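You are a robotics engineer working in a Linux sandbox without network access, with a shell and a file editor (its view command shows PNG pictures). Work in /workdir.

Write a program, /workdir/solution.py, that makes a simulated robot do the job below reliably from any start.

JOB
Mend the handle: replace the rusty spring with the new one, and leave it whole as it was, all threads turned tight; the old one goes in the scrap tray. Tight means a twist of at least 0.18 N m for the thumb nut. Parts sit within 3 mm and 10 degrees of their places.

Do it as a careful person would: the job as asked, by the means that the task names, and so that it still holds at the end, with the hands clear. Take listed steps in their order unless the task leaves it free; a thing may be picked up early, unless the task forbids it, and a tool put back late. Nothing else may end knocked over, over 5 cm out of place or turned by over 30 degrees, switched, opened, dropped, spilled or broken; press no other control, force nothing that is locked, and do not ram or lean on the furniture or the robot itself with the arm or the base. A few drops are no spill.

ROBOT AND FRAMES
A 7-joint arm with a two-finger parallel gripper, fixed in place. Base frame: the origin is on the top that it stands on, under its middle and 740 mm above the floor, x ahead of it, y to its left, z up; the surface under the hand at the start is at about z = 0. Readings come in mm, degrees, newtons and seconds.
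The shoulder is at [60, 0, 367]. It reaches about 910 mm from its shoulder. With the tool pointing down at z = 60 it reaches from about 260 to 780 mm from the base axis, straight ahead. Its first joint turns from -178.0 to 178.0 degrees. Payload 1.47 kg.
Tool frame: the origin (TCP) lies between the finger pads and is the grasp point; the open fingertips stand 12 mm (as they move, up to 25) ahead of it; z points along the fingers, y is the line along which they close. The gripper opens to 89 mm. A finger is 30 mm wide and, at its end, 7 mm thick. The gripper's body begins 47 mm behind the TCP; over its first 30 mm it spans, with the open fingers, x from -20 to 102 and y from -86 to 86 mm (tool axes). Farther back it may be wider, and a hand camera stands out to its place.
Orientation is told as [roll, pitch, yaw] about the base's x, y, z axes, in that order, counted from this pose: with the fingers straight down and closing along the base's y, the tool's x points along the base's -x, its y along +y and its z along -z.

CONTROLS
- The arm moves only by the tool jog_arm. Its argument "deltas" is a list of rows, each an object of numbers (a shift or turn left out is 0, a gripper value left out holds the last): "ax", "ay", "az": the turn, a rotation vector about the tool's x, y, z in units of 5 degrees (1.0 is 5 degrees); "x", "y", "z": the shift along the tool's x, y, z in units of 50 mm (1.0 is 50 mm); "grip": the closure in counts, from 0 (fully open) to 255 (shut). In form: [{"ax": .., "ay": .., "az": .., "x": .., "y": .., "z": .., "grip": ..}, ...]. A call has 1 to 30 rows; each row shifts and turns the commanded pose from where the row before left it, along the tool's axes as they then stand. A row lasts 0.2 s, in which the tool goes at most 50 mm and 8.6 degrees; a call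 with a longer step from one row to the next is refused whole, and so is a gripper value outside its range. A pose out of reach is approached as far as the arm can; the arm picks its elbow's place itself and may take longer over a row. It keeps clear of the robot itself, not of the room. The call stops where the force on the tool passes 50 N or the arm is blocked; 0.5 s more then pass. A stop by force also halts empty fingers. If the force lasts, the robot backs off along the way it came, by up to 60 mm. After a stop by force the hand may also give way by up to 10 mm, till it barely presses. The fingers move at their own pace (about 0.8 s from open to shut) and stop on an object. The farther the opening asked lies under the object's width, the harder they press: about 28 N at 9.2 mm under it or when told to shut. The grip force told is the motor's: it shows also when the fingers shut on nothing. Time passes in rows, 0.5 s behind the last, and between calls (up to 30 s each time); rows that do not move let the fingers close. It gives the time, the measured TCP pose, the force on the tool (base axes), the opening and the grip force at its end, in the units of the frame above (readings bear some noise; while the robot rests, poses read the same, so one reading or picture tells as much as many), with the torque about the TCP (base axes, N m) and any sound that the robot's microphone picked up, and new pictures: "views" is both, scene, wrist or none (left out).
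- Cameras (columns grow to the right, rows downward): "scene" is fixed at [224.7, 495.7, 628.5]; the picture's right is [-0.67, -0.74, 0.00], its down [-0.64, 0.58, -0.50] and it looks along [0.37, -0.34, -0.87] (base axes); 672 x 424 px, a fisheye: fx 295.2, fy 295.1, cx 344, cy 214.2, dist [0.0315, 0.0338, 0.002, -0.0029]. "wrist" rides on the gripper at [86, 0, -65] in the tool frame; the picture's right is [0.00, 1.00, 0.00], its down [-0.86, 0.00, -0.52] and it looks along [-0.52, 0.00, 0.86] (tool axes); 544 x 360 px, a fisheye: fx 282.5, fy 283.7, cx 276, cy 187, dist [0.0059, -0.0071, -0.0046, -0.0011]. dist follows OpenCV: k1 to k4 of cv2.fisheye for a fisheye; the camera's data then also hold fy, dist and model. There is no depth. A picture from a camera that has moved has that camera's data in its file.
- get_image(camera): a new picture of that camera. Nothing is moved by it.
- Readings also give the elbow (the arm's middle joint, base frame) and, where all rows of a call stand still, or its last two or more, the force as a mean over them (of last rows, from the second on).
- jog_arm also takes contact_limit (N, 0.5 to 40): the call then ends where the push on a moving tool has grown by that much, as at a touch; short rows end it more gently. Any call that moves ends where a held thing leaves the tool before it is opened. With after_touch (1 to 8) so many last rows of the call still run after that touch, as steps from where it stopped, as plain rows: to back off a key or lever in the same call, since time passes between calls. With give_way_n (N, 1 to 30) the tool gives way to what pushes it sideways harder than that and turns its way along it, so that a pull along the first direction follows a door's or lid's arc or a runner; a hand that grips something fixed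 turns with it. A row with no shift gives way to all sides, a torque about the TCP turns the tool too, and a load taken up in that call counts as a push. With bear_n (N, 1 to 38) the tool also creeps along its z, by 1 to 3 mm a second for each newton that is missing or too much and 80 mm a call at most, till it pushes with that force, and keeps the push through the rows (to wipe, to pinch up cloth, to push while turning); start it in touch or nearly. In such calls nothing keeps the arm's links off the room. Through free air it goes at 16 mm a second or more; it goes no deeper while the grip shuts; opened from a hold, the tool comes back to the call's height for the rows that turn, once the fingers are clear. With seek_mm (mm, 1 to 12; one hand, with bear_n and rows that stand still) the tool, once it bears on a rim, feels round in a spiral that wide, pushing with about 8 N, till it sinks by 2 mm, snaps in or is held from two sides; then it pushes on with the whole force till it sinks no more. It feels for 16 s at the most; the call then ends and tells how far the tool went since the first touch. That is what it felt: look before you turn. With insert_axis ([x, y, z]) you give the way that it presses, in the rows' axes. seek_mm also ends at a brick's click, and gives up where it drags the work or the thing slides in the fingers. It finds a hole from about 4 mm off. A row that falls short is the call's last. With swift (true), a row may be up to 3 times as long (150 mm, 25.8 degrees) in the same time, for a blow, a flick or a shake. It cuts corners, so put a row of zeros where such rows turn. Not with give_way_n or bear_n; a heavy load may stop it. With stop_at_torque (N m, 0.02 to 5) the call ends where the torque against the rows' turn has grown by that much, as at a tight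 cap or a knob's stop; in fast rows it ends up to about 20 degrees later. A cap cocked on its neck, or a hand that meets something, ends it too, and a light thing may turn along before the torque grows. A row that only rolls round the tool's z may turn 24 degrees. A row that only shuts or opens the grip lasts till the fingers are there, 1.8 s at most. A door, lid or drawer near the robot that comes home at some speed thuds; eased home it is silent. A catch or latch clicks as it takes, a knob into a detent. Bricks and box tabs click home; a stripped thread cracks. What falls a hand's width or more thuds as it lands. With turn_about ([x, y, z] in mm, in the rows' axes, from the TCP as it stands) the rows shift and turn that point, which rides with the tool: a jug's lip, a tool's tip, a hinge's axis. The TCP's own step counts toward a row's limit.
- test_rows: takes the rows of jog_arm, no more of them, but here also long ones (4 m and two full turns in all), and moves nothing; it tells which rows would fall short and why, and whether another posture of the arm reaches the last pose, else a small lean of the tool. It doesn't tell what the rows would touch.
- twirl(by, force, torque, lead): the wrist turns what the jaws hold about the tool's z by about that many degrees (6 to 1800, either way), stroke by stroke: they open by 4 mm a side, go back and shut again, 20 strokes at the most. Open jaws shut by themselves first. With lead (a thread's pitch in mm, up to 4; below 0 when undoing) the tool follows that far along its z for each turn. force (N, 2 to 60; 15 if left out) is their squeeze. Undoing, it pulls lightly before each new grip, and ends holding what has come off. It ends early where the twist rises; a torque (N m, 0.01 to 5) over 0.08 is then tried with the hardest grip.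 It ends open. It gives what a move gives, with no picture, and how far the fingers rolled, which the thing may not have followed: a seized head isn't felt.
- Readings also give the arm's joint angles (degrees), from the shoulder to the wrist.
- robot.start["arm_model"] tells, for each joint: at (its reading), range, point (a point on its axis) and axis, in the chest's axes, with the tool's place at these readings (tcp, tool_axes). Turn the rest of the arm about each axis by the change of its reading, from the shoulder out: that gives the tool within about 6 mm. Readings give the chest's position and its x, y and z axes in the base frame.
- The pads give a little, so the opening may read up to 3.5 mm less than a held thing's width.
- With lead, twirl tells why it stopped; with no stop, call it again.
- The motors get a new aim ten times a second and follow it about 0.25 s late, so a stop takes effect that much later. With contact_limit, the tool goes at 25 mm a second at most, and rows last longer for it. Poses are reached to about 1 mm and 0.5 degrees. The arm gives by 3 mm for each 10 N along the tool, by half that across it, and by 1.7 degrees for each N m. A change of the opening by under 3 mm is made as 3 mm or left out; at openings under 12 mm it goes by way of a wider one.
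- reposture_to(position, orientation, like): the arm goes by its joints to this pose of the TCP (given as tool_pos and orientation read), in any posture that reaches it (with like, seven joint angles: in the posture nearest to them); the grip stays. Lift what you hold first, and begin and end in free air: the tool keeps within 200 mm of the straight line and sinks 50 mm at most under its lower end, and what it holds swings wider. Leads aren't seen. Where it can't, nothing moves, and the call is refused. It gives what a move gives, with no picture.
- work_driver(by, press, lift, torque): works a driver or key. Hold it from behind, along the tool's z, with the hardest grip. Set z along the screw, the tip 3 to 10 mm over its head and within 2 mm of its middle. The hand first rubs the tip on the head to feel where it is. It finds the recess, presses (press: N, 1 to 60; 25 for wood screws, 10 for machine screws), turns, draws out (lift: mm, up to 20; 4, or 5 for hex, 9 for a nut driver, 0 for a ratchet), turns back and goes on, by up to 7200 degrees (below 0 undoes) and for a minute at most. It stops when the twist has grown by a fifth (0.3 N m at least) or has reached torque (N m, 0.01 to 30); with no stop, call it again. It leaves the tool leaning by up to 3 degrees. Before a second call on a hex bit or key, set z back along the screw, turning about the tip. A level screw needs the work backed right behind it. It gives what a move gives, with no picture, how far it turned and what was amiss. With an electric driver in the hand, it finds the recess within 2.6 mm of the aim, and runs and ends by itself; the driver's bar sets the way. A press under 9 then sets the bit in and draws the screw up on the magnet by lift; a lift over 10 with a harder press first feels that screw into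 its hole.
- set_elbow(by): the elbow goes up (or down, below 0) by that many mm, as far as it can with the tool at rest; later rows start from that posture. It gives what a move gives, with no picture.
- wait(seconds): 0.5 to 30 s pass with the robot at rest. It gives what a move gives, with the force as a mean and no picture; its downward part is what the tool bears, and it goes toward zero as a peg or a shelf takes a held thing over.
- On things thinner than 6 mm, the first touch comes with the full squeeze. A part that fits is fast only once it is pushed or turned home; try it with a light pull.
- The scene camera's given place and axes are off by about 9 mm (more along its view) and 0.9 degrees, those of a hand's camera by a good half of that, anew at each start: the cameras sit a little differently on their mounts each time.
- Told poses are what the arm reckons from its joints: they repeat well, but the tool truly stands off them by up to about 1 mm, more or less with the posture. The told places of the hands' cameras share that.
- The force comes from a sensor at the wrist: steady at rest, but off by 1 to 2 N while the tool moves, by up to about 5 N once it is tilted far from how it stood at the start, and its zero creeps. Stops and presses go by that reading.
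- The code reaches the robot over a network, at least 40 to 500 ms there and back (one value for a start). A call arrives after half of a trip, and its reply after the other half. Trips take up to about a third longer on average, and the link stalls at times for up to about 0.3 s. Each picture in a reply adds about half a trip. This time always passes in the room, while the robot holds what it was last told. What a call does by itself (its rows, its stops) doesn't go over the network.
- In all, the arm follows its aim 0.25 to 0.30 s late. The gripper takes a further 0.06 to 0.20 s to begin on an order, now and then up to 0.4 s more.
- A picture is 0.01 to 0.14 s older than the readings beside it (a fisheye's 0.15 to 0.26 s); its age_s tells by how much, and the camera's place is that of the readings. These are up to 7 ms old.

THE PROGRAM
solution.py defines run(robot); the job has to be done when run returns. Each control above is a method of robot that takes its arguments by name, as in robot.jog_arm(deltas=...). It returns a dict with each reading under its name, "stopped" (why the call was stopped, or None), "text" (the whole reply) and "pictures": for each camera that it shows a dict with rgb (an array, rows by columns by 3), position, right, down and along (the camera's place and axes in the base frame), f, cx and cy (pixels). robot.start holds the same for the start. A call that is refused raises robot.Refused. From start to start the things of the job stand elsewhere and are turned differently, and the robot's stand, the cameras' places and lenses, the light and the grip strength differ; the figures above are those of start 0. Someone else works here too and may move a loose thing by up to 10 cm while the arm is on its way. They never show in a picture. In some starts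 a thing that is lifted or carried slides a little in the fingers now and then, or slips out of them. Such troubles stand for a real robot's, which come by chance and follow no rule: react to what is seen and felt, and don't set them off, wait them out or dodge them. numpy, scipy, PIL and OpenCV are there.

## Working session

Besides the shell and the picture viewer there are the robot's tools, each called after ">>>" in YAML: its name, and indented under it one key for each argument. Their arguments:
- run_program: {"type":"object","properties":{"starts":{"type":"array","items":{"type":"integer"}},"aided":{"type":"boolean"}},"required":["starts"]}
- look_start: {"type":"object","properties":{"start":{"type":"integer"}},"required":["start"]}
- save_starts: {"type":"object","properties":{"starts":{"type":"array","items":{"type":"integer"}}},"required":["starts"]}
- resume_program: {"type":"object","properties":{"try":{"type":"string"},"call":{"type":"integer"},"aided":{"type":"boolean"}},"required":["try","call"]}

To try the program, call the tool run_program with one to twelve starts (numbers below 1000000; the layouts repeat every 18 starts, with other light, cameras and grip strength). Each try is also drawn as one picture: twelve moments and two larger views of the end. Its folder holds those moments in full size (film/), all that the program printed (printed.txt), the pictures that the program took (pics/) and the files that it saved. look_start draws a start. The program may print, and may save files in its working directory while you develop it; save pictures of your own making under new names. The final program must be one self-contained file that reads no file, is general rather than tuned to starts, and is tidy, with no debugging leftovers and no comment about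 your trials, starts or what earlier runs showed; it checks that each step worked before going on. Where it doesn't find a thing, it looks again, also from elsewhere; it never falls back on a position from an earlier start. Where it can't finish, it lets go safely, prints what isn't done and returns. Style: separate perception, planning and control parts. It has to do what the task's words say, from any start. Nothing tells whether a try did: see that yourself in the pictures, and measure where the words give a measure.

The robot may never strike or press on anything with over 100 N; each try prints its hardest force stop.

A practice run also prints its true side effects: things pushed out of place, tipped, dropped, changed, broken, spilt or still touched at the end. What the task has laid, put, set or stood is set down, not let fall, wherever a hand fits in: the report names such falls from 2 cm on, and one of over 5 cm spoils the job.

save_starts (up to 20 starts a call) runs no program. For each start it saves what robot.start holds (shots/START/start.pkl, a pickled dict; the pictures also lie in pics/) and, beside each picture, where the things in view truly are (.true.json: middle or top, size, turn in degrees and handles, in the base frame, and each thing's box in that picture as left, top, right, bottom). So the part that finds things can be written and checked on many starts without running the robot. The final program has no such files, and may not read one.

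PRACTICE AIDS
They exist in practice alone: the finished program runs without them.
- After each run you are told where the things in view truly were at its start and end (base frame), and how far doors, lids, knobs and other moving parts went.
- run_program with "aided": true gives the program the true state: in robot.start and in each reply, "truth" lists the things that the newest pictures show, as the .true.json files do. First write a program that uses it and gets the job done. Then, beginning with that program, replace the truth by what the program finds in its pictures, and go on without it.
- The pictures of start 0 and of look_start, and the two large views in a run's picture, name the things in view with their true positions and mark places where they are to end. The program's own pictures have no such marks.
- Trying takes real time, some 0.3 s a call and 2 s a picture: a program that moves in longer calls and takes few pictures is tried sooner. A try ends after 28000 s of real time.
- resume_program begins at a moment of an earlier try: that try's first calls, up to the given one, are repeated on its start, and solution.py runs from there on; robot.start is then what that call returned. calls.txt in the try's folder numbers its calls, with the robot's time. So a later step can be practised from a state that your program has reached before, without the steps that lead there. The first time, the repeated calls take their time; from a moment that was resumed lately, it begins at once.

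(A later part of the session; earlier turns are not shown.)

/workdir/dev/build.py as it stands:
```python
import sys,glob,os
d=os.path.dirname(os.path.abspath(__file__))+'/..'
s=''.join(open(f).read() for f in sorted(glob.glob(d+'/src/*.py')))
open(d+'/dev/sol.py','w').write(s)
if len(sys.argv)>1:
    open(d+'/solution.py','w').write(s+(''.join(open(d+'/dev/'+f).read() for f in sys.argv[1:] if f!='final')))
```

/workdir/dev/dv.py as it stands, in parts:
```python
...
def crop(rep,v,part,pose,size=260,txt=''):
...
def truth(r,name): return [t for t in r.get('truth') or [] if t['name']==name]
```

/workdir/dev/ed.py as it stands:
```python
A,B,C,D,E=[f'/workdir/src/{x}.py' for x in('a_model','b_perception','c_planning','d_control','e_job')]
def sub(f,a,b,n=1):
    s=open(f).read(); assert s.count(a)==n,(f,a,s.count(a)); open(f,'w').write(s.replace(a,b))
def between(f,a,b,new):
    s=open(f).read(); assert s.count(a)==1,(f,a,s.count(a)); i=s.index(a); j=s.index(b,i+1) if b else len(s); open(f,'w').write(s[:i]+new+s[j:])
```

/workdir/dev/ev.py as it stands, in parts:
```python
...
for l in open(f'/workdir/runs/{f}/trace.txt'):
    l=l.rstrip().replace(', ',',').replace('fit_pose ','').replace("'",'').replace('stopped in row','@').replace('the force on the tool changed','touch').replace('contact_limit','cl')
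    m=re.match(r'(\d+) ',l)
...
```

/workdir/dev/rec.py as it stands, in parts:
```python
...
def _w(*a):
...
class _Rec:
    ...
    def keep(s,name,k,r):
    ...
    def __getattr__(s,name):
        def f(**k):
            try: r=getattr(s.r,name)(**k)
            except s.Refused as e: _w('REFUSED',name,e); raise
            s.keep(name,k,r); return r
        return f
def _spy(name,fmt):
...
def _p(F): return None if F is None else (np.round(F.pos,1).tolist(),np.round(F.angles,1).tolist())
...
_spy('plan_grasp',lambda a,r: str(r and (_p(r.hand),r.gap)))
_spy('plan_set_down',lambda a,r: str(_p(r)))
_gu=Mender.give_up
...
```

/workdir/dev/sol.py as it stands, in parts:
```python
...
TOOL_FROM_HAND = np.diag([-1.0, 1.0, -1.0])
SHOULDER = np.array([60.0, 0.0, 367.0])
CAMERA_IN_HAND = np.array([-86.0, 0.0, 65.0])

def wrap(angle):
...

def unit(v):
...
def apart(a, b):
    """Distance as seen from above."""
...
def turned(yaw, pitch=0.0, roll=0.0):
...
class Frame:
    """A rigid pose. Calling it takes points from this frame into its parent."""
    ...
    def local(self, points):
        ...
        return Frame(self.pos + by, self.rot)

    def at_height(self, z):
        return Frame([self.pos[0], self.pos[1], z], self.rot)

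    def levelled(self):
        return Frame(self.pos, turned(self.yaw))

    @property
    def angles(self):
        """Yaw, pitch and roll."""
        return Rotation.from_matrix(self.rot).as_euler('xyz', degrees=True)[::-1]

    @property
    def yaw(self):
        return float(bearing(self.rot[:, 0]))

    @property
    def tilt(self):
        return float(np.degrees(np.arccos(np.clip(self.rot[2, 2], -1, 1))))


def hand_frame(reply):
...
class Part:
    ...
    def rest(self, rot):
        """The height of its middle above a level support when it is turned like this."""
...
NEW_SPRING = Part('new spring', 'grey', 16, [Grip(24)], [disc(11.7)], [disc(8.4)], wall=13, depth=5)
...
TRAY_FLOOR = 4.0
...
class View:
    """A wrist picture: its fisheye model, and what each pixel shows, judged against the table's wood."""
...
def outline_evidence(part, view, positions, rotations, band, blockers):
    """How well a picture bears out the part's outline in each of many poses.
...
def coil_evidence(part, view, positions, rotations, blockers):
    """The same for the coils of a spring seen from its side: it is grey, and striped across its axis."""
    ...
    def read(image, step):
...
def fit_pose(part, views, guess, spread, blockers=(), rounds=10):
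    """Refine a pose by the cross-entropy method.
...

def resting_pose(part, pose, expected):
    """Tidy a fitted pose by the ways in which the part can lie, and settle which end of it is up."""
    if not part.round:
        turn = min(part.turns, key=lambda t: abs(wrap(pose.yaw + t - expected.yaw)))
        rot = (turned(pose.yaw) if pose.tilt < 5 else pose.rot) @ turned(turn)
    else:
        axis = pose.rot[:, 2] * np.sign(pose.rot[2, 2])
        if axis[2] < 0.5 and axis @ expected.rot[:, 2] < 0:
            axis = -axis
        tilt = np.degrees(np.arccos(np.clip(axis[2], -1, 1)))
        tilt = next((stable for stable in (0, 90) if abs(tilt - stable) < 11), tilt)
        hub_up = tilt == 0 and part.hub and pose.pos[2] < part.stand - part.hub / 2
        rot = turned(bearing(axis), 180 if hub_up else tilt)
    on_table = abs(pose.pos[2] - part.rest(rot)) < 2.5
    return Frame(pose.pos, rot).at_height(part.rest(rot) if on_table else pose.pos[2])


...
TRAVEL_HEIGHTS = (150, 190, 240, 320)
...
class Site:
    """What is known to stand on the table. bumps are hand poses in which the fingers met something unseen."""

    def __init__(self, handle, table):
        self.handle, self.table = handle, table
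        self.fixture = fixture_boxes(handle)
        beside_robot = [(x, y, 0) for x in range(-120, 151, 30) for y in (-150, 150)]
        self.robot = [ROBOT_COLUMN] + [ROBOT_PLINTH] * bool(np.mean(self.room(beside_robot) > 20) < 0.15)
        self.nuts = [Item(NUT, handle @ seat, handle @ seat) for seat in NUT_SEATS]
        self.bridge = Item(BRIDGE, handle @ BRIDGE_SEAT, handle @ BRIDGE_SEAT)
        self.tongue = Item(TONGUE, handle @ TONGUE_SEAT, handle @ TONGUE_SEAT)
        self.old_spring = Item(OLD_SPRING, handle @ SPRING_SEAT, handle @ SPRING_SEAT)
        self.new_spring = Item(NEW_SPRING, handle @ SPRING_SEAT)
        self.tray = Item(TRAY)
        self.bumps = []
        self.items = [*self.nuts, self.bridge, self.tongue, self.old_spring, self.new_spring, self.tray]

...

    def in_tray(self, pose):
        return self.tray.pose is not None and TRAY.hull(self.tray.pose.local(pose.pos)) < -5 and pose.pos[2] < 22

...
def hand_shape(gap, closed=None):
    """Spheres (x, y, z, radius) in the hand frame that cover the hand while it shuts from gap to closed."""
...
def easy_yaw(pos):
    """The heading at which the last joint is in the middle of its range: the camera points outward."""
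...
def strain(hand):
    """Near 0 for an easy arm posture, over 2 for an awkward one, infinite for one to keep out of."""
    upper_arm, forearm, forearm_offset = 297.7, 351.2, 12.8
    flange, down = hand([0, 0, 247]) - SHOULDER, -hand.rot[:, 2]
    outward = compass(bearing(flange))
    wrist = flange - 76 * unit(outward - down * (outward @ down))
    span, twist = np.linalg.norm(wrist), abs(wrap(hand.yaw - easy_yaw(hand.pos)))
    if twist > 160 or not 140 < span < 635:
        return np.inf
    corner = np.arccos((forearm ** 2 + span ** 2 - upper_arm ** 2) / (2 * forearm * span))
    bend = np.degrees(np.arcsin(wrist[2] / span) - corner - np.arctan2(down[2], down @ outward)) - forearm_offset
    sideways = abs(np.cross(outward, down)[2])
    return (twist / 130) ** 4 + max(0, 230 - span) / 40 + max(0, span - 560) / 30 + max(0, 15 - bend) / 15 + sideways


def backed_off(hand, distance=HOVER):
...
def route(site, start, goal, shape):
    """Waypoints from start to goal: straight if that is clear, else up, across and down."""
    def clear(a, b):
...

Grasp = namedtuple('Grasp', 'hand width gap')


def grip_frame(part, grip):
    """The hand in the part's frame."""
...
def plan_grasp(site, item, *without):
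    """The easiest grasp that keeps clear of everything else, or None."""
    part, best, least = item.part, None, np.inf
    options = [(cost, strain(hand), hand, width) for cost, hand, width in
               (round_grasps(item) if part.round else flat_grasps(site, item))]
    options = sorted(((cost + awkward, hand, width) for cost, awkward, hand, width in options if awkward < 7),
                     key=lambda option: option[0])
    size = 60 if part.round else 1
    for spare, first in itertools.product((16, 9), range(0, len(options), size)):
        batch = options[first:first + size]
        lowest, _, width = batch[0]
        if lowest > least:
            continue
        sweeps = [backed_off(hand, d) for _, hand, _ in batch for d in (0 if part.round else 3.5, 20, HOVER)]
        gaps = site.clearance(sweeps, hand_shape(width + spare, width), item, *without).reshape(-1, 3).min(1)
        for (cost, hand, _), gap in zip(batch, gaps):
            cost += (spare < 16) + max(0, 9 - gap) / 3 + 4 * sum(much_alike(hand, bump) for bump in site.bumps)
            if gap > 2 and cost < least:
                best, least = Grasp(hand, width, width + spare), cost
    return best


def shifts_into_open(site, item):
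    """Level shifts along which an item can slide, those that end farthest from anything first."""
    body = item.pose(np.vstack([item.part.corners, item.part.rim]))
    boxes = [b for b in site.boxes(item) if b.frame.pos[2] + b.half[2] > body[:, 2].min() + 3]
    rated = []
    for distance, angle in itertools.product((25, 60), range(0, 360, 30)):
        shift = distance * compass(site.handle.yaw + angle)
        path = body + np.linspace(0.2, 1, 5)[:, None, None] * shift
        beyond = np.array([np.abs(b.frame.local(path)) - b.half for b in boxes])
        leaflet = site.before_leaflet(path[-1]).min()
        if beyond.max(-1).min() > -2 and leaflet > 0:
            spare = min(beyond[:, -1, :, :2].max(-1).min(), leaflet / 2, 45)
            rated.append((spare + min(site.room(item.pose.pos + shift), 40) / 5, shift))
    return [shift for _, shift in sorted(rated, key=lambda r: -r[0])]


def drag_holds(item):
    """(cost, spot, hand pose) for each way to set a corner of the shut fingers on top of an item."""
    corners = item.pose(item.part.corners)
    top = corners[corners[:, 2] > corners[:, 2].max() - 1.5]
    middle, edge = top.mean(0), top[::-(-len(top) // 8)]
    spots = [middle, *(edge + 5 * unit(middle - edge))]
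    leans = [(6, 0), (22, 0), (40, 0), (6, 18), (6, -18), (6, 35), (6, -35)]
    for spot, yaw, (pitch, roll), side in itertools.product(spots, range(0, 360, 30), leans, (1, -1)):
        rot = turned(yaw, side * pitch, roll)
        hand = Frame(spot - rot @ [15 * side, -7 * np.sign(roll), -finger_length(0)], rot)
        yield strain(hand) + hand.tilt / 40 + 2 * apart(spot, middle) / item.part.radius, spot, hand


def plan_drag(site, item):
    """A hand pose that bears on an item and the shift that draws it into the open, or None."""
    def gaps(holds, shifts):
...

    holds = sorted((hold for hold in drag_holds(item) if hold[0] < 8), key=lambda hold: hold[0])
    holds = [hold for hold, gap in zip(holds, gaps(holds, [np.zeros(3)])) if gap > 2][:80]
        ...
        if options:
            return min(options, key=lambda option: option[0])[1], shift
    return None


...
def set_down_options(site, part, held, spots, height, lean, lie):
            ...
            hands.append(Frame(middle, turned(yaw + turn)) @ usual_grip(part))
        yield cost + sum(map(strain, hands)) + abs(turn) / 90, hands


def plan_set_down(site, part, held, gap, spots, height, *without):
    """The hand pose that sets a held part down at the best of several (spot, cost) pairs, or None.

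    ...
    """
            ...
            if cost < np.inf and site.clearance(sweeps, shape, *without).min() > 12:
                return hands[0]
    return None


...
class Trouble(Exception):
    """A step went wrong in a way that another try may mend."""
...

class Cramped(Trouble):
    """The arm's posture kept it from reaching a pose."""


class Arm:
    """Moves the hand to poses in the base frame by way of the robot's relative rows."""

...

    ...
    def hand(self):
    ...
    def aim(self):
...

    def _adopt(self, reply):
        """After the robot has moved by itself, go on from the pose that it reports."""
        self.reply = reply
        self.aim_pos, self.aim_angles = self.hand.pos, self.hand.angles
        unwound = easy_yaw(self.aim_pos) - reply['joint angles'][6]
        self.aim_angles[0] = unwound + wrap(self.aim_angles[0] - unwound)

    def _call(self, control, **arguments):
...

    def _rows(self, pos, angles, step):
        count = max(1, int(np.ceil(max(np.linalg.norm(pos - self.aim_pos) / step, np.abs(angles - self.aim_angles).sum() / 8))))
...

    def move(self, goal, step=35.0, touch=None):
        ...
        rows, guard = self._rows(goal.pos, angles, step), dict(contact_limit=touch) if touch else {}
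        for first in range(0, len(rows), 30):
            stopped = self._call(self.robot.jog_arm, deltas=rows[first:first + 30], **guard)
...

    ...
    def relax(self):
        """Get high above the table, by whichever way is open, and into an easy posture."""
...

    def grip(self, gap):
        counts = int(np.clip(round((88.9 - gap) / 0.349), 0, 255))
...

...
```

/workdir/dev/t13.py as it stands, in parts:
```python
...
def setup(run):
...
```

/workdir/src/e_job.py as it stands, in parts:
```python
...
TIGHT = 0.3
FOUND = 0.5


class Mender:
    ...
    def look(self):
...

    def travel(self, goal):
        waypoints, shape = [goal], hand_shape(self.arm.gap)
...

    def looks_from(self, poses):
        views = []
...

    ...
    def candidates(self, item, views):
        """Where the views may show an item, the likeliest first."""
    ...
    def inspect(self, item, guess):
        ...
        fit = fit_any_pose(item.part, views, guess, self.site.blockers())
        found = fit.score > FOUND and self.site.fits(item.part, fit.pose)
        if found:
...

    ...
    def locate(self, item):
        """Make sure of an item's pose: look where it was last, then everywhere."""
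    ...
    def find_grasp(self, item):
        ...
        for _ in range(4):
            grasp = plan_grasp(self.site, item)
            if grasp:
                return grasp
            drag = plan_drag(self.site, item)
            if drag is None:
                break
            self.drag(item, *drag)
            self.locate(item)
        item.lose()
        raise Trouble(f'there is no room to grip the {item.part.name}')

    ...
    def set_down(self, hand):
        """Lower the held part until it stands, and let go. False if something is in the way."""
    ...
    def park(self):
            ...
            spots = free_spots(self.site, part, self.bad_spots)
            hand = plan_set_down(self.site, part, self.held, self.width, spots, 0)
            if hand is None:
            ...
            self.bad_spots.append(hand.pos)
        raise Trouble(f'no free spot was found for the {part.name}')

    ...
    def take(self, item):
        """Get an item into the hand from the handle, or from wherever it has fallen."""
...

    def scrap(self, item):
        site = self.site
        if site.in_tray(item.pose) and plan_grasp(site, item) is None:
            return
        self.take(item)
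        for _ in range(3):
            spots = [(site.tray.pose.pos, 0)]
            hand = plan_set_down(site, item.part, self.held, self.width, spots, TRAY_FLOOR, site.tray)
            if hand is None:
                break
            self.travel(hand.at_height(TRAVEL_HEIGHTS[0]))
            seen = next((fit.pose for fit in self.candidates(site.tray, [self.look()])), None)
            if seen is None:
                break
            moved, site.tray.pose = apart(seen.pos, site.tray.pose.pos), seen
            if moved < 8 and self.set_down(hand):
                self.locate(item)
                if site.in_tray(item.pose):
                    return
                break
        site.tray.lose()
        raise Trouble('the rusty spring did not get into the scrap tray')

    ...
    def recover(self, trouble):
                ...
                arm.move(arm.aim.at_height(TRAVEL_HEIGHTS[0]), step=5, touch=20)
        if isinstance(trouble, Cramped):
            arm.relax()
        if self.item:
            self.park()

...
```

```bash
cd /workdir/dev && cat > t28.py <<'EOF'
from t13 import *
ims=[]
for run,lo,P in (('023_start21',270,Frame([454.4,-209.5,11.2],turned(1,90))),):
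    L,mount,H,looks=setup(run)
    ids=[i for i,n in looks if i>lo and n.endswith('inspect/look') and apart(hand_frame(L[i][2]).pos,P.pos)<15][:3]; print(ids,truth(L[ids[0]][2],'new spring'),H.local(P.pos))
    V=[View(L[i][2],mount) for i in ids]; f=fit_pose(NEW_SPRING,V,P,(2,2,1,0,0,5)); print(f.score,f.pose.pos,f.pose.rot[:,2])
    for i,v in zip(ids,V):
        Q=f.pose; print(np.ravel(outline_evidence(NEW_SPRING,v,Q.pos[None],Q.rot[None],.9,())),np.ravel(coil_evidence(NEW_SPRING,v,Q.pos[None],Q.rot[None],())),unit(Q.local(v.camera.pos)))
        ims.append(np.vstack([crop(L[i][2],v,NEW_SPRING,Q,300),crop({'pictures':{'wrist':{'rgb':cv2.cvtColor((v.kinds['grey']*255).astype(np.uint8),8)}}},v,NEW_SPRING,Q,300)]))
cv2.imwrite('/tmp/a.png',np.hstack(ims))
EOF
python3 t28.py; n=$(grep -n 'INJECT rusty' ../runs/023_start21/trace.txt | cut -d: -f1); awk -v n=$n 'NR>n-3' ../runs/023_start21/trace.txt | grep -v ' n7 \|search/' | head -20 | sed -E 's/ F \[[^]]*\]//; s/, /,/g; s/\/g / /' | cut -c1-170
```

```text
[284, 286, 288] [{'name': 'new spring', 'centre': [454.0, -209.0, 11.0], 'size': [24.0, 24.0, 16.0], 'yaw': -89.0, 'tilt': 90, 'foot_top_z': [-5.0, 27.0]}] [ 35.7 -73.7  11.2]
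0.40119516288893536 [ 455.  -210.2   10.4] [1. 0. 0.]
[20.  86.7 86.7] [39. 90. 90.] [-0.9  0.1  0.4]
[19. 79. 79.] [43.2 90.  90. ] [-0.9  0.3  0.2]
[19.7 79.  79. ] [59.5 90.  90. ] [-0.9  0.3 -0.2]
   # fit_pose scrap tray n1 ([569.8,-237.3,12.0],[-177.2,0.0,0.0]) d[-7.1,-4.8,0.0] s0.27 0.0s
   # fit_pose scrap tray n1 ([569.9,-241.2,12.0],[-177.4,0.0,0.0]) d[-6.9,-5.7,0.0] s0.29 0.0s
   # INJECT rusty spring
148 scrap/set_down/travel/move t654 [693.5,-247.7,77.6] [0.5,2.1,-180.0] g 36.1 j [-27,59,8,69,-9,50,-17]  heard: thud
149 scrap/set_down/travel/move t656 [693.3,-247.8,78.2] [0.8,1.9,180.0] g 14.1 j [-27,59,8,69,-9,50,-17]  
150 recover/grip t657 [693.3,-247.7,78.2] [0.8,1.9,-180.0] g 34.1 j [-27,59,8,69,-9,50,-17]  
151 recover/move t660 [691.8,-247.0,122.6] [0.8,1.9,180.0] g 34.1 j [-27,54,8,71,-8,54,-17] {'contact_limit': 20} 
152 recover/move t662 [692.2,-247.6,149.9] [0.8,1.9,180.0] g 34.1 j [-27,52,9,70,-8,56,-17] {'contact_limit': 20} 
   # fit_pose rusty spring n3 ([494.3,-283.1,75.2],[75.1,85.1,-0.4]) d[-0.1,-0.0,-0.5] s0.14 0.2s
   # fit_pose rusty spring n3 ([660.1,-234.8,11.6],[-177.7,0.4,-0.7]) d[-0.0,0.0,0.1] s0.75 0.2s
   # plan_grasp None 0.8s
180 fit_spring/locate/inspect/travel/move t727 [535.5,-337.3,148.7] [0.0,-0.4,34.8] g 88.9 j [-12,38,-28,100,23,48,95]  
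181 fit_spring/locate/inspect/look t728 [535.6,-337.3,148.7] [0.0,-0.4,35.0] g 88.9 j [-12,38,-28,100,23,48,95] {'views': 'wrist'} 
182 fit_spring/locate/inspect/travel/move t730 [535.8,-337.1,150.1] [0.1,-0.1,90.1] g 88.9 j [-20,36,-17,100,14,47,46]  
183 fit_spring/locate/inspect/look t731 [535.7,-336.8,149.7] [0.2,-0.1,90.0] g 88.9 j [-20,36,-18,100,14,47,46] {'views': 'wrist'} 
184 fit_spring/locate/inspect/travel/move t734 [535.0,-337.4,149.5] [0.3,0.0,145.1] g 88.9 j [-29,34,-7,100,5,46,-4]  
185 fit_spring/locate/inspect/look t734 [535.1,-337.0,149.2] [0.2,0.0,145.0] g 88.9 j [-29,34,-7,100,5,46,-4] {'views': 'wrist'} 
   # fit_pose new spring n3 ([535.6,-336.9,7.7],[-179.3,1.5,-6.1]) d[0.0,-0.2,0.1] s0.70 0.2s
   # plan_grasp (([535.6,-336.9,34.2],[107.3,0.0,0.0]),40) 0.6s
186 fit_spring/fetch/pick_up/hover_over/grip t739 [535.1,-337.0,149.2] [0.2,0.0,145.0] g 40.5 j [-29,34,-7,100,5,46,-4]  
```

View /tmp/a.png

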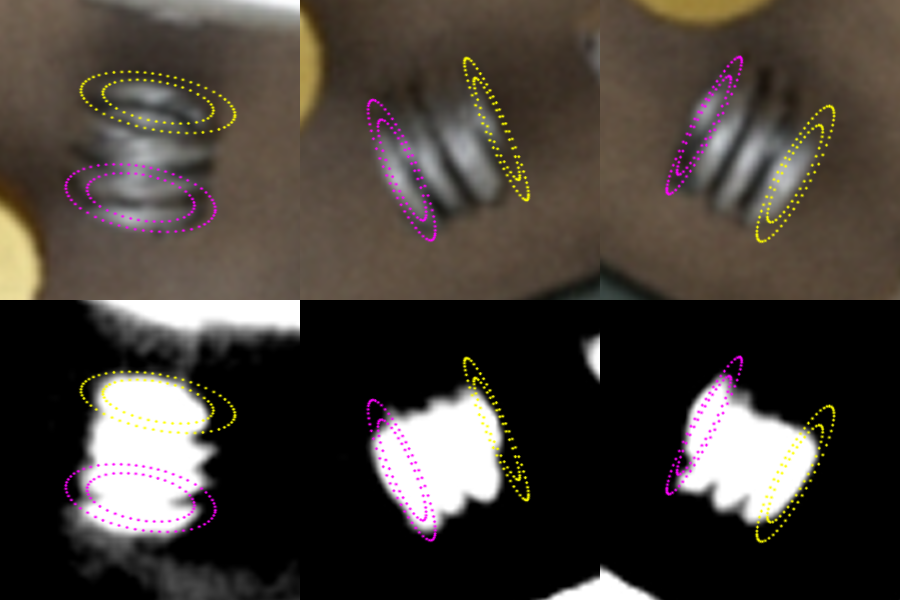

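```bash
cd /workdir && cat > /tmp/e.py <<'EOF'
import sys; sys.path.insert(0,'/workdir/dev')
from ed import *
# --- control
between(D,'    def _rows(self','        for first in range(0, len(rows), 30):','''    def reaches(self, waypoints):
        """Whether the arm could go through these poses from where it stands. Nothing moves."""
        rows, pos, angles = [], self.aim_pos, self.aim_angles
        for goal in waypoints:
            rows += rows_between(pos, angles, goal.pos, unwound(goal, angles), step=300, turn=30)
            pos, angles = goal.pos, unwound(goal, angles)
        try:
            return not self.robot.test_rows(deltas=rows).get('would fall short')
        except self.robot.Refused:
            return False

    def move(self, goal, step=35.0, touch=None):
        """Go straight to goal, `step` mm a row. With touch (N), stop at a contact and return True."""
        angles, guard = unwound(goal, self.aim_angles), dict(contact_limit=touch) if touch else {}
        rows = rows_between(self.aim_pos, self.aim_angles, goal.pos, angles, step, turn=8)
''')
sub(D,'''class Arm:
''','''def unwound(goal, angles_now):
    """The goal's yaw, pitch and roll, with the yaw counted so that the last joint stays within its range."""
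    angles = goal.angles
    about = angles_now[0] if abs(wrap(angles[0] - angles_now[0])) < 6 else easy_yaw(goal.pos)
    angles[0] = about + wrap(angles[0] - about)
    return angles


def rows_between(pos, angles, goal_pos, goal_angles, step, turn):
    """The robot's relative rows for a straight move, each of `step` mm and `turn` degrees at the most."""
    count = int(np.ceil(max(1, np.linalg.norm(goal_pos - pos) / step, np.abs(goal_angles - angles).sum() / turn)))
    tools = [turned(*a) @ TOOL_FROM_HAND for a in np.linspace(angles, goal_angles, count + 1)]
    rows = []
    for before, after in zip(tools, tools[1:]):
        shift = (goal_pos - pos) @ before / count / 50
        rotation = np.degrees(Rotation.from_matrix(before.T @ after).as_rotvec()) / 5
        rows.append(dict(zip(('x', 'y', 'z', 'ax', 'ay', 'az'), map(float, (*shift, *rotation)))))
    return rows


class Arm:
''')
sub(D,'''        unwound = easy_yaw(self.aim_pos) - reply['joint angles'][6]
        self.aim_angles[0] = unwound + wrap(self.aim_angles[0] - unwound)
''','''        about = easy_yaw(self.aim_pos) - reply['joint angles'][6]
        self.aim_angles[0] = about + wrap(self.aim_angles[0] - about)
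''')
sub(D,'''    def _adopt(self, reply):
''','''    @property
    def wrist_flipped(self):
        """With the wrist bent over backward, the joints soon come to their ends."""
        return self.reply['joint angles'][5] < -35

    def _adopt(self, reply):
''')
between(D,'        for _ in range(3):\n            for waypoint in (self.aim.at_height(free','    def grip(self','''        for high_enough in (330, 330, 195):
            for waypoint in (self.aim.at_height(free.pos[2]), Frame(free.pos, self.aim.rot)):
                with contextlib.suppress(Cramped):
                    self.move(waypoint, 25, touch=20)
            if self.hand.pos[2] > high_enough:
                self._call(self.robot.reposture_to, position=free.pos.tolist(), orientation=[0, 0, float(free.yaw)],
                           like=[azimuth, 0, 0, 110, 0, 70, 0])
                self._adopt(self.reply)
                return

''')
sub(D,'''class Cramped(Trouble):''','''class NoRoom(Trouble):
    """A part lies where the fingers can't get round it."""


class Cramped(Trouble):''')
# --- planning
sub(C,'''    """What is known to stand on the table. bumps are hand poses in which the fingers met something unseen."""
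''','''    """What is known to stand on the table, and which hand poses have turned out badly.

    In the `bumps` the fingers met something unseen; the arm can't get to those `out_of_reach`.
    """
''')
sub(C,"        self.bumps = []\n","        self.bumps, self.out_of_reach = [], []\n")
sub(C,'''    def in_tray(self, pose):''','''    def strain(self, hand):
        """The strain of a pose, infinite if the wrist would be much as in one that is out of reach."""
        barred = any(np.linalg.norm(hand(FLANGE) - other(FLANGE)) < 25 for other in self.out_of_reach)
        return np.inf if barred else strain(hand)

    def in_tray(self, pose):''')
sub(A,"CAMERA_IN_HAND = ","FLANGE = np.array([0.0, 0.0, 247.0])\nCAMERA_IN_HAND = ")
sub(C,"hand([0, 0, 247]) - SHOULDER","hand(FLANGE) - SHOULDER")
sub(C,"    options = [(cost, strain(hand), hand, width) for","    options = [(cost, site.strain(hand), hand, width) for")
sub(C,"def drag_holds(item):","def drag_holds(site, item):")
sub(C,"        yield strain(hand) + hand.tilt / 40","        yield site.strain(hand) + hand.tilt / 40")
sub(C,"drag_holds(item) if","drag_holds(site, item) if")
sub(C,"sum(map(strain, hands))","sum(map(site.strain, hands))")
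sub(C,"itertools.product((25, 60), range(0, 360, 30))","itertools.product((25,) if site.in_tray(item.pose) else (25, 60), range(0, 360, 30))")
sub(C,"Grasp = namedtuple('Grasp', 'hand width gap')\n","Grasp = namedtuple('Grasp', 'hand width gap')\nDrag = namedtuple('Drag', 'hand shift')\nSetDown = namedtuple('SetDown', 'hand')\n")
sub(C,"            return min(options, key=lambda option: option[0])[1], shift\n","            return Drag(min(options, key=lambda option: option[0])[1], shift)\n")
sub(C,"                return hands[0]\n","                return SetDown(hands[0])\n")
sub(C,'''    """The hand pose that sets a held part down at the best''','''    """How to set a held part down at the best''')
# --- perception
sub(B,'''def resting_pose(''','''def convincing(part, fit):
    """On its side the new spring mirrors the table, which leaves less of its outline to be seen."""
    faint = part is NEW_SPRING and fit.pose.tilt > 70 and fit.pose.pos[2] < 25
    return fit.score > (0.35 if faint else 0.5)


def resting_pose(''')
# --- job
sub(E,"FOUND = 0.5\n","")
sub(E,"found = fit.score > FOUND and self","found = convincing(item.part, fit) and self")
between(E,"    def travel(self, goal):","    def looks_from",'''    def way_to(self, goal):
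        shape = hand_shape(self.arm.gap)
        if self.item:
            load = self.held(self.item.part.corners)
            shape = np.vstack([shape, np.c_[load, np.zeros(len(load))]])
        return route(self.site, self.arm.aim, goal, shape) if self.site else [goal]

    def travel(self, goal):
        if self.arm.wrist_flipped and not self.item:
            self.arm.relax()
        for waypoint in self.way_to(goal):
            self.arm.move(waypoint, 25 if self.item else 35)

    def within_reach(self, planner, *arguments):
        """The planner's best plan whose hand pose the arm can get to, or None."""
        for _ in range(12):
            plan = planner(self.site, *arguments)
            if plan is None or self.arm.reaches([*self.way_to(backed_off(plan.hand)), backed_off(plan.hand, -2)]):
                return plan
            self.site.out_of_reach.append(plan.hand)
        return None

''')
sub(E,"def within_reach(self, planner","def vetted(self, planner")
sub(E,"            grasp = plan_grasp(self.site, item)\n","            grasp = self.vetted(plan_grasp, item)\n")
sub(E,"            drag = plan_drag(self.site, item)\n","            drag = self.vetted(plan_drag, item)\n")
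sub(E,"        raise Trouble(f'there is no room to grip","        raise NoRoom(f'there is no room to grip")
between(E,"            hand = plan_set_down(self.site, part, self.held","        raise Trouble(f'no free spot",'''            plan = self.vetted(plan_set_down, part, self.held, self.width, spots, 0)
            if plan is None:
                break
            if self.set_down(plan.hand):
                item.pose = item.pose.at_height(part.rest(item.pose.rot))
                return
            self.bad_spots.append(plan.hand.pos)
''')
between(E,"    def scrap(self, item):","                self.locate(item)\n                if site.in_tray",'''    def scrap(self, item):
        """Set the rusty spring down in the tray; if it has fallen in, too, as long as the fingers get at it."""
        site = self.site
        try:
            self.take(item)
        except NoRoom:
            if not site.in_tray(item.last_pose):
                raise
            item.pose = item.last_pose
            return
        for _ in range(3):
            spots = [(site.tray.pose.pos, 0)]
            plan = self.vetted(plan_set_down, item.part, self.held, self.width, spots, TRAY_FLOOR, site.tray)
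            if plan is None:
                break
            self.travel(plan.hand.at_height(TRAVEL_HEIGHTS[0]))
            seen = next((fit.pose for fit in self.candidates(site.tray, [self.look()])), None)
            if seen is None:
                break
            moved, site.tray.pose = apart(seen.pos, site.tray.pose.pos), seen
            if moved < 8 and self.set_down(plan.hand):
''')
sub(E,'''        if isinstance(trouble, Cramped):
            arm.relax()
''','''        if isinstance(trouble, Cramped) or self.site and self.site.out_of_reach:
            arm.relax()
        if self.site:
            self.site.out_of_reach.clear()
''')
s=open('/workdir/dev/rec.py').read()
s=s.replace("            s.keep(name,k,r); return r","            if name=='test_rows':\n                if r.get('would fall short'): _w('   # TEST',r['text'][:200])\n            else: s.keep(name,k,r)\n            return r")
s=s.replace("_spy('plan_set_down',lambda a,r: str(_p(r)))","_spy('plan_set_down',lambda a,r: str(r and _p(r.hand)))\n_spy('plan_drag',lambda a,r: str(r and (_p(r.hand),r.shift.round())))")
open('/workdir/dev/rec.py','w').write(s)
EOF
python3 /tmp/e.py && python3 dev/build.py rec.py && sed -n '/def recover/,/def find_lost/p' src/e_job.py
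```

```text
    def recover(self, trouble):
        """After a failed step: have the hand empty and above the work."""
        arm = self.arm
        if self.item and (isinstance(trouble, Dropped) or self.fingers_empty()):
            self.item.lose(arm.hand @ self.held)
            self.item = None
        if not self.item and (arm.reply['grasp_force'] > 1 or arm.gap < 30):
            arm.grip(max(arm.gap + 8, 34))
        if arm.hand.pos[2] < TRAVEL_HEIGHTS[0] - 2:
            with contextlib.suppress(Cramped):
                arm.move(backed_off(arm.aim, min(HOVER, TRAVEL_HEIGHTS[0] - arm.hand.pos[2])), step=5, touch=20)
                arm.move(arm.aim.at_height(TRAVEL_HEIGHTS[0]), step=5, touch=20)
        if isinstance(trouble, Cramped) or self.site and self.site.out_of_reach:
            arm.relax()
        if self.site:
            self.site.out_of_reach.clear()
        if self.item:
            self.park()

    def find_lost(self, needed):
```

```bash
cd /workdir && python3 dev/build.py rec.py drop.py && cp -r src /tmp/src_v4
```

```text
(no output)
```

>>> run_program:
  starts: [49,21,19,27]
  aided: true

```text
start 49: the program ran to its end; ended at 1824 s after 583 calls; force stops 0; side effects: none; picture: runs/025_start49/film.png
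truly, at the start (base frame, mm): spring seat middle [183.0, 340.0, 65.0], turned -90.0 degrees; new spring middle [119.0, 275.0, 8.0], turned 72.0 degrees; latch tongue middle [193.0, 340.0, 87.0], turned -90.0 degrees; bridge plate middle [183.0, 340.0, 92.0], turned -90.0 degrees; thumb nut middle [183.0, 376.0, 102.0], turned -90.0 degrees; thumb nut middle [183.0, 304.0, 102.0], turned -90.0 degrees; handle scrap top [148.0, 545.0, 4.0], turned -87.0 degrees; scrap tray middle [148.0, 545.0, 12.0], turned -87.0 degrees; handle leaflet middle [422.0, 353.0, 133.0], turned -107.0 degrees
truly, at the end (base frame, mm): latch tongue middle [193.0, 340.0, 87.0], turned -90.0 degrees; bridge plate middle [183.0, 340.0, 92.0], turned -90.0 degrees; thumb nut middle [183.0, 376.0, 101.0], turned -124.0 degrees; thumb nut middle [183.0, 304.0, 102.0], turned -91.0 degrees; rusty spring middle [148.0, 546.0, 12.0], turned 93.0 degrees; handle scrap top [148.0, 545.0, 4.0], turned -87.0 degrees; handle leaflet middle [422.0, 353.0, 133.0], turned -107.0 degrees; scrap tray middle [148.0, 545.0, 12.0], turned -87.0 degrees
thumb nut: the part slipped out of the fingers
bridge plate: the part slipped out of the fingers
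rusty spring: the part slipped out of the fingers
rusty spring: the part slipped out of the fingers
rusty spring: the part slipped out of the fingers
rusty spring: the part slipped out of the fingers
rusty spring: the part slipped out of the fingers
rusty spring: the part slipped out of the fingers
The handle is mended.

start 21: the program ran to its end; ended at 1887 s after 630 calls; force stops 0; side effects: hd rusty was dropped, not set down; picture: runs/025_start21/film.png
truly, at the start (base frame, mm): spring seat middle [490.0, -283.0, 65.0], turned 180.0 degrees; new spring middle [535.0, -337.0, 8.0], turned 91.0 degrees; latch tongue middle [490.0, -293.0, 87.0], turned 180.0 degrees; bridge plate middle [490.0, -283.0, 92.0], turned -180.0 degrees; thumb nut middle [526.0, -283.0, 102.0], turned -180.0 degrees; thumb nut middle [454.0, -283.0, 102.0], turned -180.0 degrees; handle scrap top [695.0, -248.0, 4.0], turned -177.0 degrees; handle leaflet middle [466.0, -486.0, 133.0], turned 179.0 degrees; green lock lever middle [58.0, -230.0, 23.0], turned 180.0 degrees; blue lock lever middle [58.0, -290.0, 23.0], turned 180.0 degrees; red lock lever middle [58.0, -351.0, 23.0], turned -180.0 degrees
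truly, at the end (base frame, mm): spring seat middle [490.0, -282.0, 65.0], turned -180.0 degrees; latch tongue middle [490.0, -293.0, 87.0], turned 179.0 degrees; bridge plate middle [491.0, -283.0, 92.0], turned 180.0 degrees; thumb nut middle [526.0, -283.0, 101.0], turned -180.0 degrees; thumb nut middle [454.0, -283.0, 102.0], turned 90.0 degrees; rusty spring middle [695.0, -248.0, 12.0], turned -39.0 degrees; handle scrap top [695.0, -248.0, 4.0], turned -177.0 degrees; handle leaflet middle [466.0, -486.0, 133.0], turned 179.0 degrees; scrap tray middle [695.0, -248.0, 12.0], turned -177.0 degrees
thumb nut: the part slipped out of the fingers
latch tongue: the part slipped out of the fingers
rusty spring: the part slipped out of the fingers
rusty spring: the part slipped out of the fingers
rusty spring: the part slipped out of the fingers
new spring: the part slipped out of the fingers
thumb nut: the part slipped out of the fingers
The handle is mended.

start 19: the program ran to its end; ended at 1657 s after 524 calls; force stops 0; side effects: none; picture: runs/025_start19/film.png
truly, at the start (base frame, mm): spring seat middle [340.0, -183.0, 65.0], turned 180.0 degrees; new spring middle [168.0, -247.0, 8.0], turned -31.0 degrees; latch tongue middle [340.0, -193.0, 87.0], turned 180.0 degrees; bridge plate middle [340.0, -183.0, 92.0], turned -180.0 degrees; thumb nut middle [376.0, -183.0, 102.0], turned -180.0 degrees; thumb nut middle [304.0, -183.0, 102.0], turned -180.0 degrees; rusty spring middle [340.0, -183.0, 77.0], turned 180.0 degrees; handle scrap top [545.0, -148.0, 4.0], turned -177.0 degrees; scrap tray middle [545.0, -148.0, 12.0], turned -177.0 degrees; handle leaflet middle [218.0, -428.0, 133.0], turned -170.0 degrees
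truly, at the end (base frame, mm): spring seat middle [339.0, -183.0, 65.0], turned -168.0 degrees; new spring middle [339.0, -183.0, 77.0], turned 38.0 degrees; latch tongue middle [340.0, -193.0, 87.0], turned -1.0 degrees; bridge plate middle [341.0, -183.0, 92.0], turned 180.0 degrees; thumb nut middle [376.0, -183.0, 101.0], turned 157.0 degrees; thumb nut middle [304.0, -183.0, 102.0], turned -164.0 degrees; rusty spring middle [546.0, -147.0, 12.0], turned -23.0 degrees; handle scrap top [545.0, -148.0, 4.0], turned -177.0 degrees; handle leaflet middle [216.0, -430.0, 133.0], turned -170.0 degrees; scrap tray middle [545.0, -148.0, 12.0], turned -177.0 degrees
latch tongue: the part slipped out of the fingers
rusty spring: the part slipped out of the fingers
rusty spring: the part slipped out of the fingers
rusty spring: the part slipped out of the fingers
rusty spring: the part slipped out of the fingers
rusty spring: the part slipped out of the fingers
rusty spring: the part slipped out of the fingers
The handle is mended.

start 27: the program ran to its end; ended at 1838 s after 594 calls; force stops 0; side effects: hd rusty was dropped, not set down; picture: runs/025_start27/film.png
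truly, at the start (base frame, mm): spring seat middle [190.0, -283.0, 65.0], turned 180.0 degrees; new spring middle [28.0, -338.0, 8.0], turned -88.0 degrees; latch tongue middle [190.0, -293.0, 87.0], turned 180.0 degrees; bridge plate middle [190.0, -283.0, 92.0], turned -180.0 degrees; thumb nut middle [226.0, -283.0, 102.0], turned -180.0 degrees; thumb nut middle [154.0, -283.0, 102.0], turned -180.0 degrees; rusty spring middle [190.0, -283.0, 77.0], turned 180.0 degrees; handle scrap top [395.0, -248.0, 4.0], turned -177.0 degrees; scrap tray middle [395.0, -248.0, 12.0], turned -177.0 degrees
truly, at the end (base frame, mm): latch tongue middle [190.0, -293.0, 87.0], turned 179.0 degrees; bridge plate middle [190.0, -283.0, 92.0], turned -180.0 degrees; thumb nut middle [226.0, -283.0, 101.0], turned 153.0 degrees; thumb nut middle [154.0, -283.0, 102.0], turned -152.0 degrees; rusty spring middle [405.0, -249.0, 15.0], turned 87.0 degrees; handle scrap top [400.0, -249.0, 4.0], turned -179.0 degrees; handle leaflet middle [189.0, -501.0, 133.0], turned -180.0 degrees; scrap tray middle [400.0, -249.0, 12.0], turned -179.0 degrees
latch tongue: the part slipped out of the fingers
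rusty spring: the part slipped out of the fingers
latch tongue: the part slipped out of the fingers
thumb nut: the part slipped out of the fingers
thumb nut: the thumb nut is not on its stud
The handle is mended.
```

```bash
cd /workdir; f(){ sed -E 's/ j \[[^]]*\]//; s/, /,/g; s/\/g / /; s/stopped in row/@/; s/the force on the tool changed/touch/' | cut -c1-170; }; for s in 21 27; do echo == $s; n=$(grep -n 'INJECT rusty' runs/025_start$s/trace.txt | tail -1 | cut -d: -f1); awk -v n=$n 'NR>=n' runs/025_start$s/trace.txt | awk '/fit_spring/{exit} {print}' | grep -v ' n7 \|search/\|inspect/\|settle\|scrap tray n1' | head -42 | f; done
```

```text
== 21
   # INJECT rusty spring
264 scrap/travel/move t936 [694.3,-250.0,142.5] [0.7,2.3,172.6] F [-0.5,0.6,-0.5] g 36.1  heard: thud
265 scrap/travel/move t938 [694.5,-249.8,142.6] [0.7,2.3,172.5] F [-0.6,0.7,-0.6] g 14.1  
266 recover/grip t940 [694.5,-249.8,142.6] [0.7,2.3,172.5] F [-0.1,0.8,-0.6] g 34.1  
267 recover/move t941 [694.6,-249.8,150.4] [0.7,2.3,172.5] F [-0.1,0.9,-0.5] g 34.1 {'contact_limit': 20} 
268 recover/move t942 [694.6,-249.8,150.2] [0.7,2.3,172.5] F [-0.2,0.7,-0.6] g 34.1 {'contact_limit': 20} 
   # fit_pose rusty spring n3 ([494.2,-282.4,76.6],[-179.2,85.2,-177.5]) d[-0.0,0.1,-0.5] s0.13 0.3s
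   # fit_pose rusty spring n3 ([698.5,-257.2,11.5],[178.4,-0.4,1.2]) d[0.0,0.0,0.1] s0.79 0.2s
   # plan_grasp (([698.5,-257.2,31.6],[98.3,0.0,0.0]),40) 0.2s
296 scrap/take/pick_up/hover_over/grip t1010 [671.8,-247.1,150.3] [0.1,-0.1,-147.1] F [0.0,0.7,-0.5] g 40.0  
297 scrap/take/pick_up/hover_over/travel/move t1014 [698.5,-257.9,77.2] [0.0,-0.1,98.1] F [-0.6,0.8,-0.7] g 40.0  
298 scrap/take/pick_up/hover_over/look t1015 [698.3,-257.6,76.7] [0.0,-0.1,98.2] F [-0.3,1.1,-0.5] g 40.0 {'views': 'wrist'} 
   # fit_pose rusty spring n1 ([698.4,-256.8,11.5],[68.3,0.0,0.0]) d[-0.1,0.4,0.0] s0.76 0.1s
302 scrap/take/pick_up/feel_down/move t1020 [698.4,-257.1,37.1] [-0.2,0.1,98.7] F [0.2,1.0,-0.6] g 40.0 {'contact_limit': 6} 
303 scrap/take/pick_up/feel_down/move t1022 [698.5,-256.6,31.9] [-0.2,0.1,98.2] F [-0.1,0.9,-0.3] g 40.0 {'contact_limit': 3} 
304 scrap/take/pick_up/clasp/grip t1023 [698.5,-256.3,31.8] [-0.2,0.1,98.2] F [-0.1,1.0,-0.6] g 24.0  
305 scrap/take/pick_up/rise/move t1025 [698.7,-255.9,77.0] [0.3,0.3,98.3] F [-0.3,1.2,-1.5] g 24.0  
   # plan_set_down ([694.0,-248.3,32.8],[179.8,2.2,0.8]) 0.0s
306 scrap/travel/move t1028 [694.0,-248.9,150.2] [0.8,2.1,179.7] F [-0.4,1.0,-1.1] g 24.0  
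307 scrap/look t1029 [694.0,-248.7,149.9] [0.8,2.1,179.6] F [-0.4,1.0,-1.0] g 24.0 {'views': 'wrist'} 
308 scrap/set_down/travel/move t1031 [693.1,-247.1,78.0] [0.9,2.3,-179.9] F [-0.8,1.1,-0.7] g 24.0  
309 scrap/set_down/feel_down/move t1034 [692.7,-247.7,42.6] [0.8,2.1,179.6] F [-0.3,0.6,-0.4] g 24.0 {'contact_limit': 6} 
310 scrap/set_down/feel_down/move t1036 [693.9,-247.9,32.2] [0.8,2.1,179.6] F [-0.2,0.5,0.2] g 24.0 {'contact_limit': 3} @ 8: touch by as much as was asked; the commanded
311 scrap/set_down/release/grip t1038 [694.0,-247.8,32.2] [0.8,2.1,179.6] F [-0.2,0.6,-0.2] g 35.6  
312 scrap/set_down/release/rise/move t1040 [692.0,-247.4,77.2] [0.8,2.1,179.6] F [-0.4,1.0,-0.3] g 35.6  
   # fit_pose rusty spring n3 ([695.1,-248.4,11.1],[149.6,0.2,0.6]) d[-0.0,0.0,-0.1] s0.76 0.3s
== 27
   # INJECT rusty spring
137 scrap/travel/move t650 [395.5,-246.8,150.1] [0.0,0.3,-180.0] F [0.5,-0.3,0.4] g 35.9  heard: thud
138 scrap/travel/move t652 [396.1,-247.2,149.8] [0.1,0.4,-180.0] F [0.0,-0.1,0.6] g 14.1  
139 recover/grip t654 [396.1,-247.2,149.8] [0.1,0.4,-180.0] F [-0.1,-0.4,0.7] g 34.0  
   # fit_pose rusty spring n3 ([190.3,-286.3,73.7],[93.9,81.5,15.2]) d[-0.3,0.1,-1.0] s0.15 0.3s
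   # fit_pose rusty spring n3 ([380.1,-250.7,15.2],[-165.8,88.1,152.3]) d[-0.0,0.1,-0.1] s0.70 0.3s
   # plan_grasp (([384.2,-247.0,40.8],[-138.1,-12.0,0.0]),40) 0.2s
167 scrap/take/pick_up/hover_over/grip t723 [382.0,-249.2,149.3] [-0.1,0.0,-162.6] F [0.0,0.1,0.8] g 39.6  
168 scrap/take/pick_up/hover_over/travel/move t725 [391.1,-240.8,85.1] [-0.3,-12.2,-138.1] F [-0.2,0.0,0.5] g 39.6  
169 scrap/take/pick_up/hover_over/look t726 [390.9,-240.7,85.1] [-0.3,-12.2,-138.2] F [-0.2,-0.2,0.5] g 39.6 {'views': 'wrist'} 
   # fit_pose rusty spring n1 ([378.4,-252.0,15.2],[0.0,90.0,138.1]) d[-1.7,-1.4,0.0] s0.65 0.1s
173 scrap/take/pick_up/feel_down/move t731 [383.4,-247.9,46.6] [0.2,-12.0,-138.3] F [0.1,-0.6,0.6] g 39.6 {'contact_limit': 6} 
174 scrap/take/pick_up/feel_down/move t732 [382.1,-248.2,41.0] [0.3,-12.0,-138.4] F [-0.1,-0.1,0.6] g 39.6 {'contact_limit': 3} 
175 scrap/take/pick_up/clasp/grip t734 [382.1,-248.2,41.1] [0.3,-12.0,-138.3] F [-0.1,-0.1,0.8] g 21.8  
176 scrap/take/pick_up/rise/move t736 [389.4,-242.0,84.8] [0.3,-12.0,-138.3] F [0.1,0.0,0.4] g 21.8  
   # plan_set_down ([395.4,-247.5,43.5],[-180.0,0.0,0.0]) 0.0s
177 scrap/travel/move t739 [395.5,-248.1,150.0] [-0.3,-0.4,-179.7] F [0.2,-0.3,0.2] g 21.8  
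178 scrap/look t740 [395.3,-247.9,149.9] [-0.3,-0.3,-179.8] F [0.0,-0.2,0.4] g 21.8 {'views': 'wrist'} 
179 scrap/set_down/travel/move t742 [394.8,-247.3,87.7] [0.0,0.2,-179.7] F [0.3,0.0,0.4] g 21.8  
180 scrap/set_down/feel_down/move t745 [395.9,-247.7,54.0] [0.0,0.1,179.8] F [0.1,0.1,0.4] g 21.8 {'contact_limit': 6} 
181 scrap/set_down/feel_down/move t747 [395.6,-247.7,42.6] [0.0,0.1,179.8] F [-0.1,0.0,0.8] g 21.8 {'contact_limit': 3} @ 8: touch by as much as was asked; the commanded 
182 scrap/set_down/release/grip t749 [395.5,-247.7,42.6] [0.0,0.1,179.8] F [0.0,0.1,0.3] g 36.3  
183 scrap/set_down/release/rise/move t751 [395.6,-246.8,87.6] [0.0,0.1,179.8] F [-0.2,-0.2,0.4] g 36.3  
   # fit_pose rusty spring n3 ([400.6,-247.8,14.4],[152.8,86.4,151.6]) d[0.0,0.1,0.0] s0.74 0.6s
```

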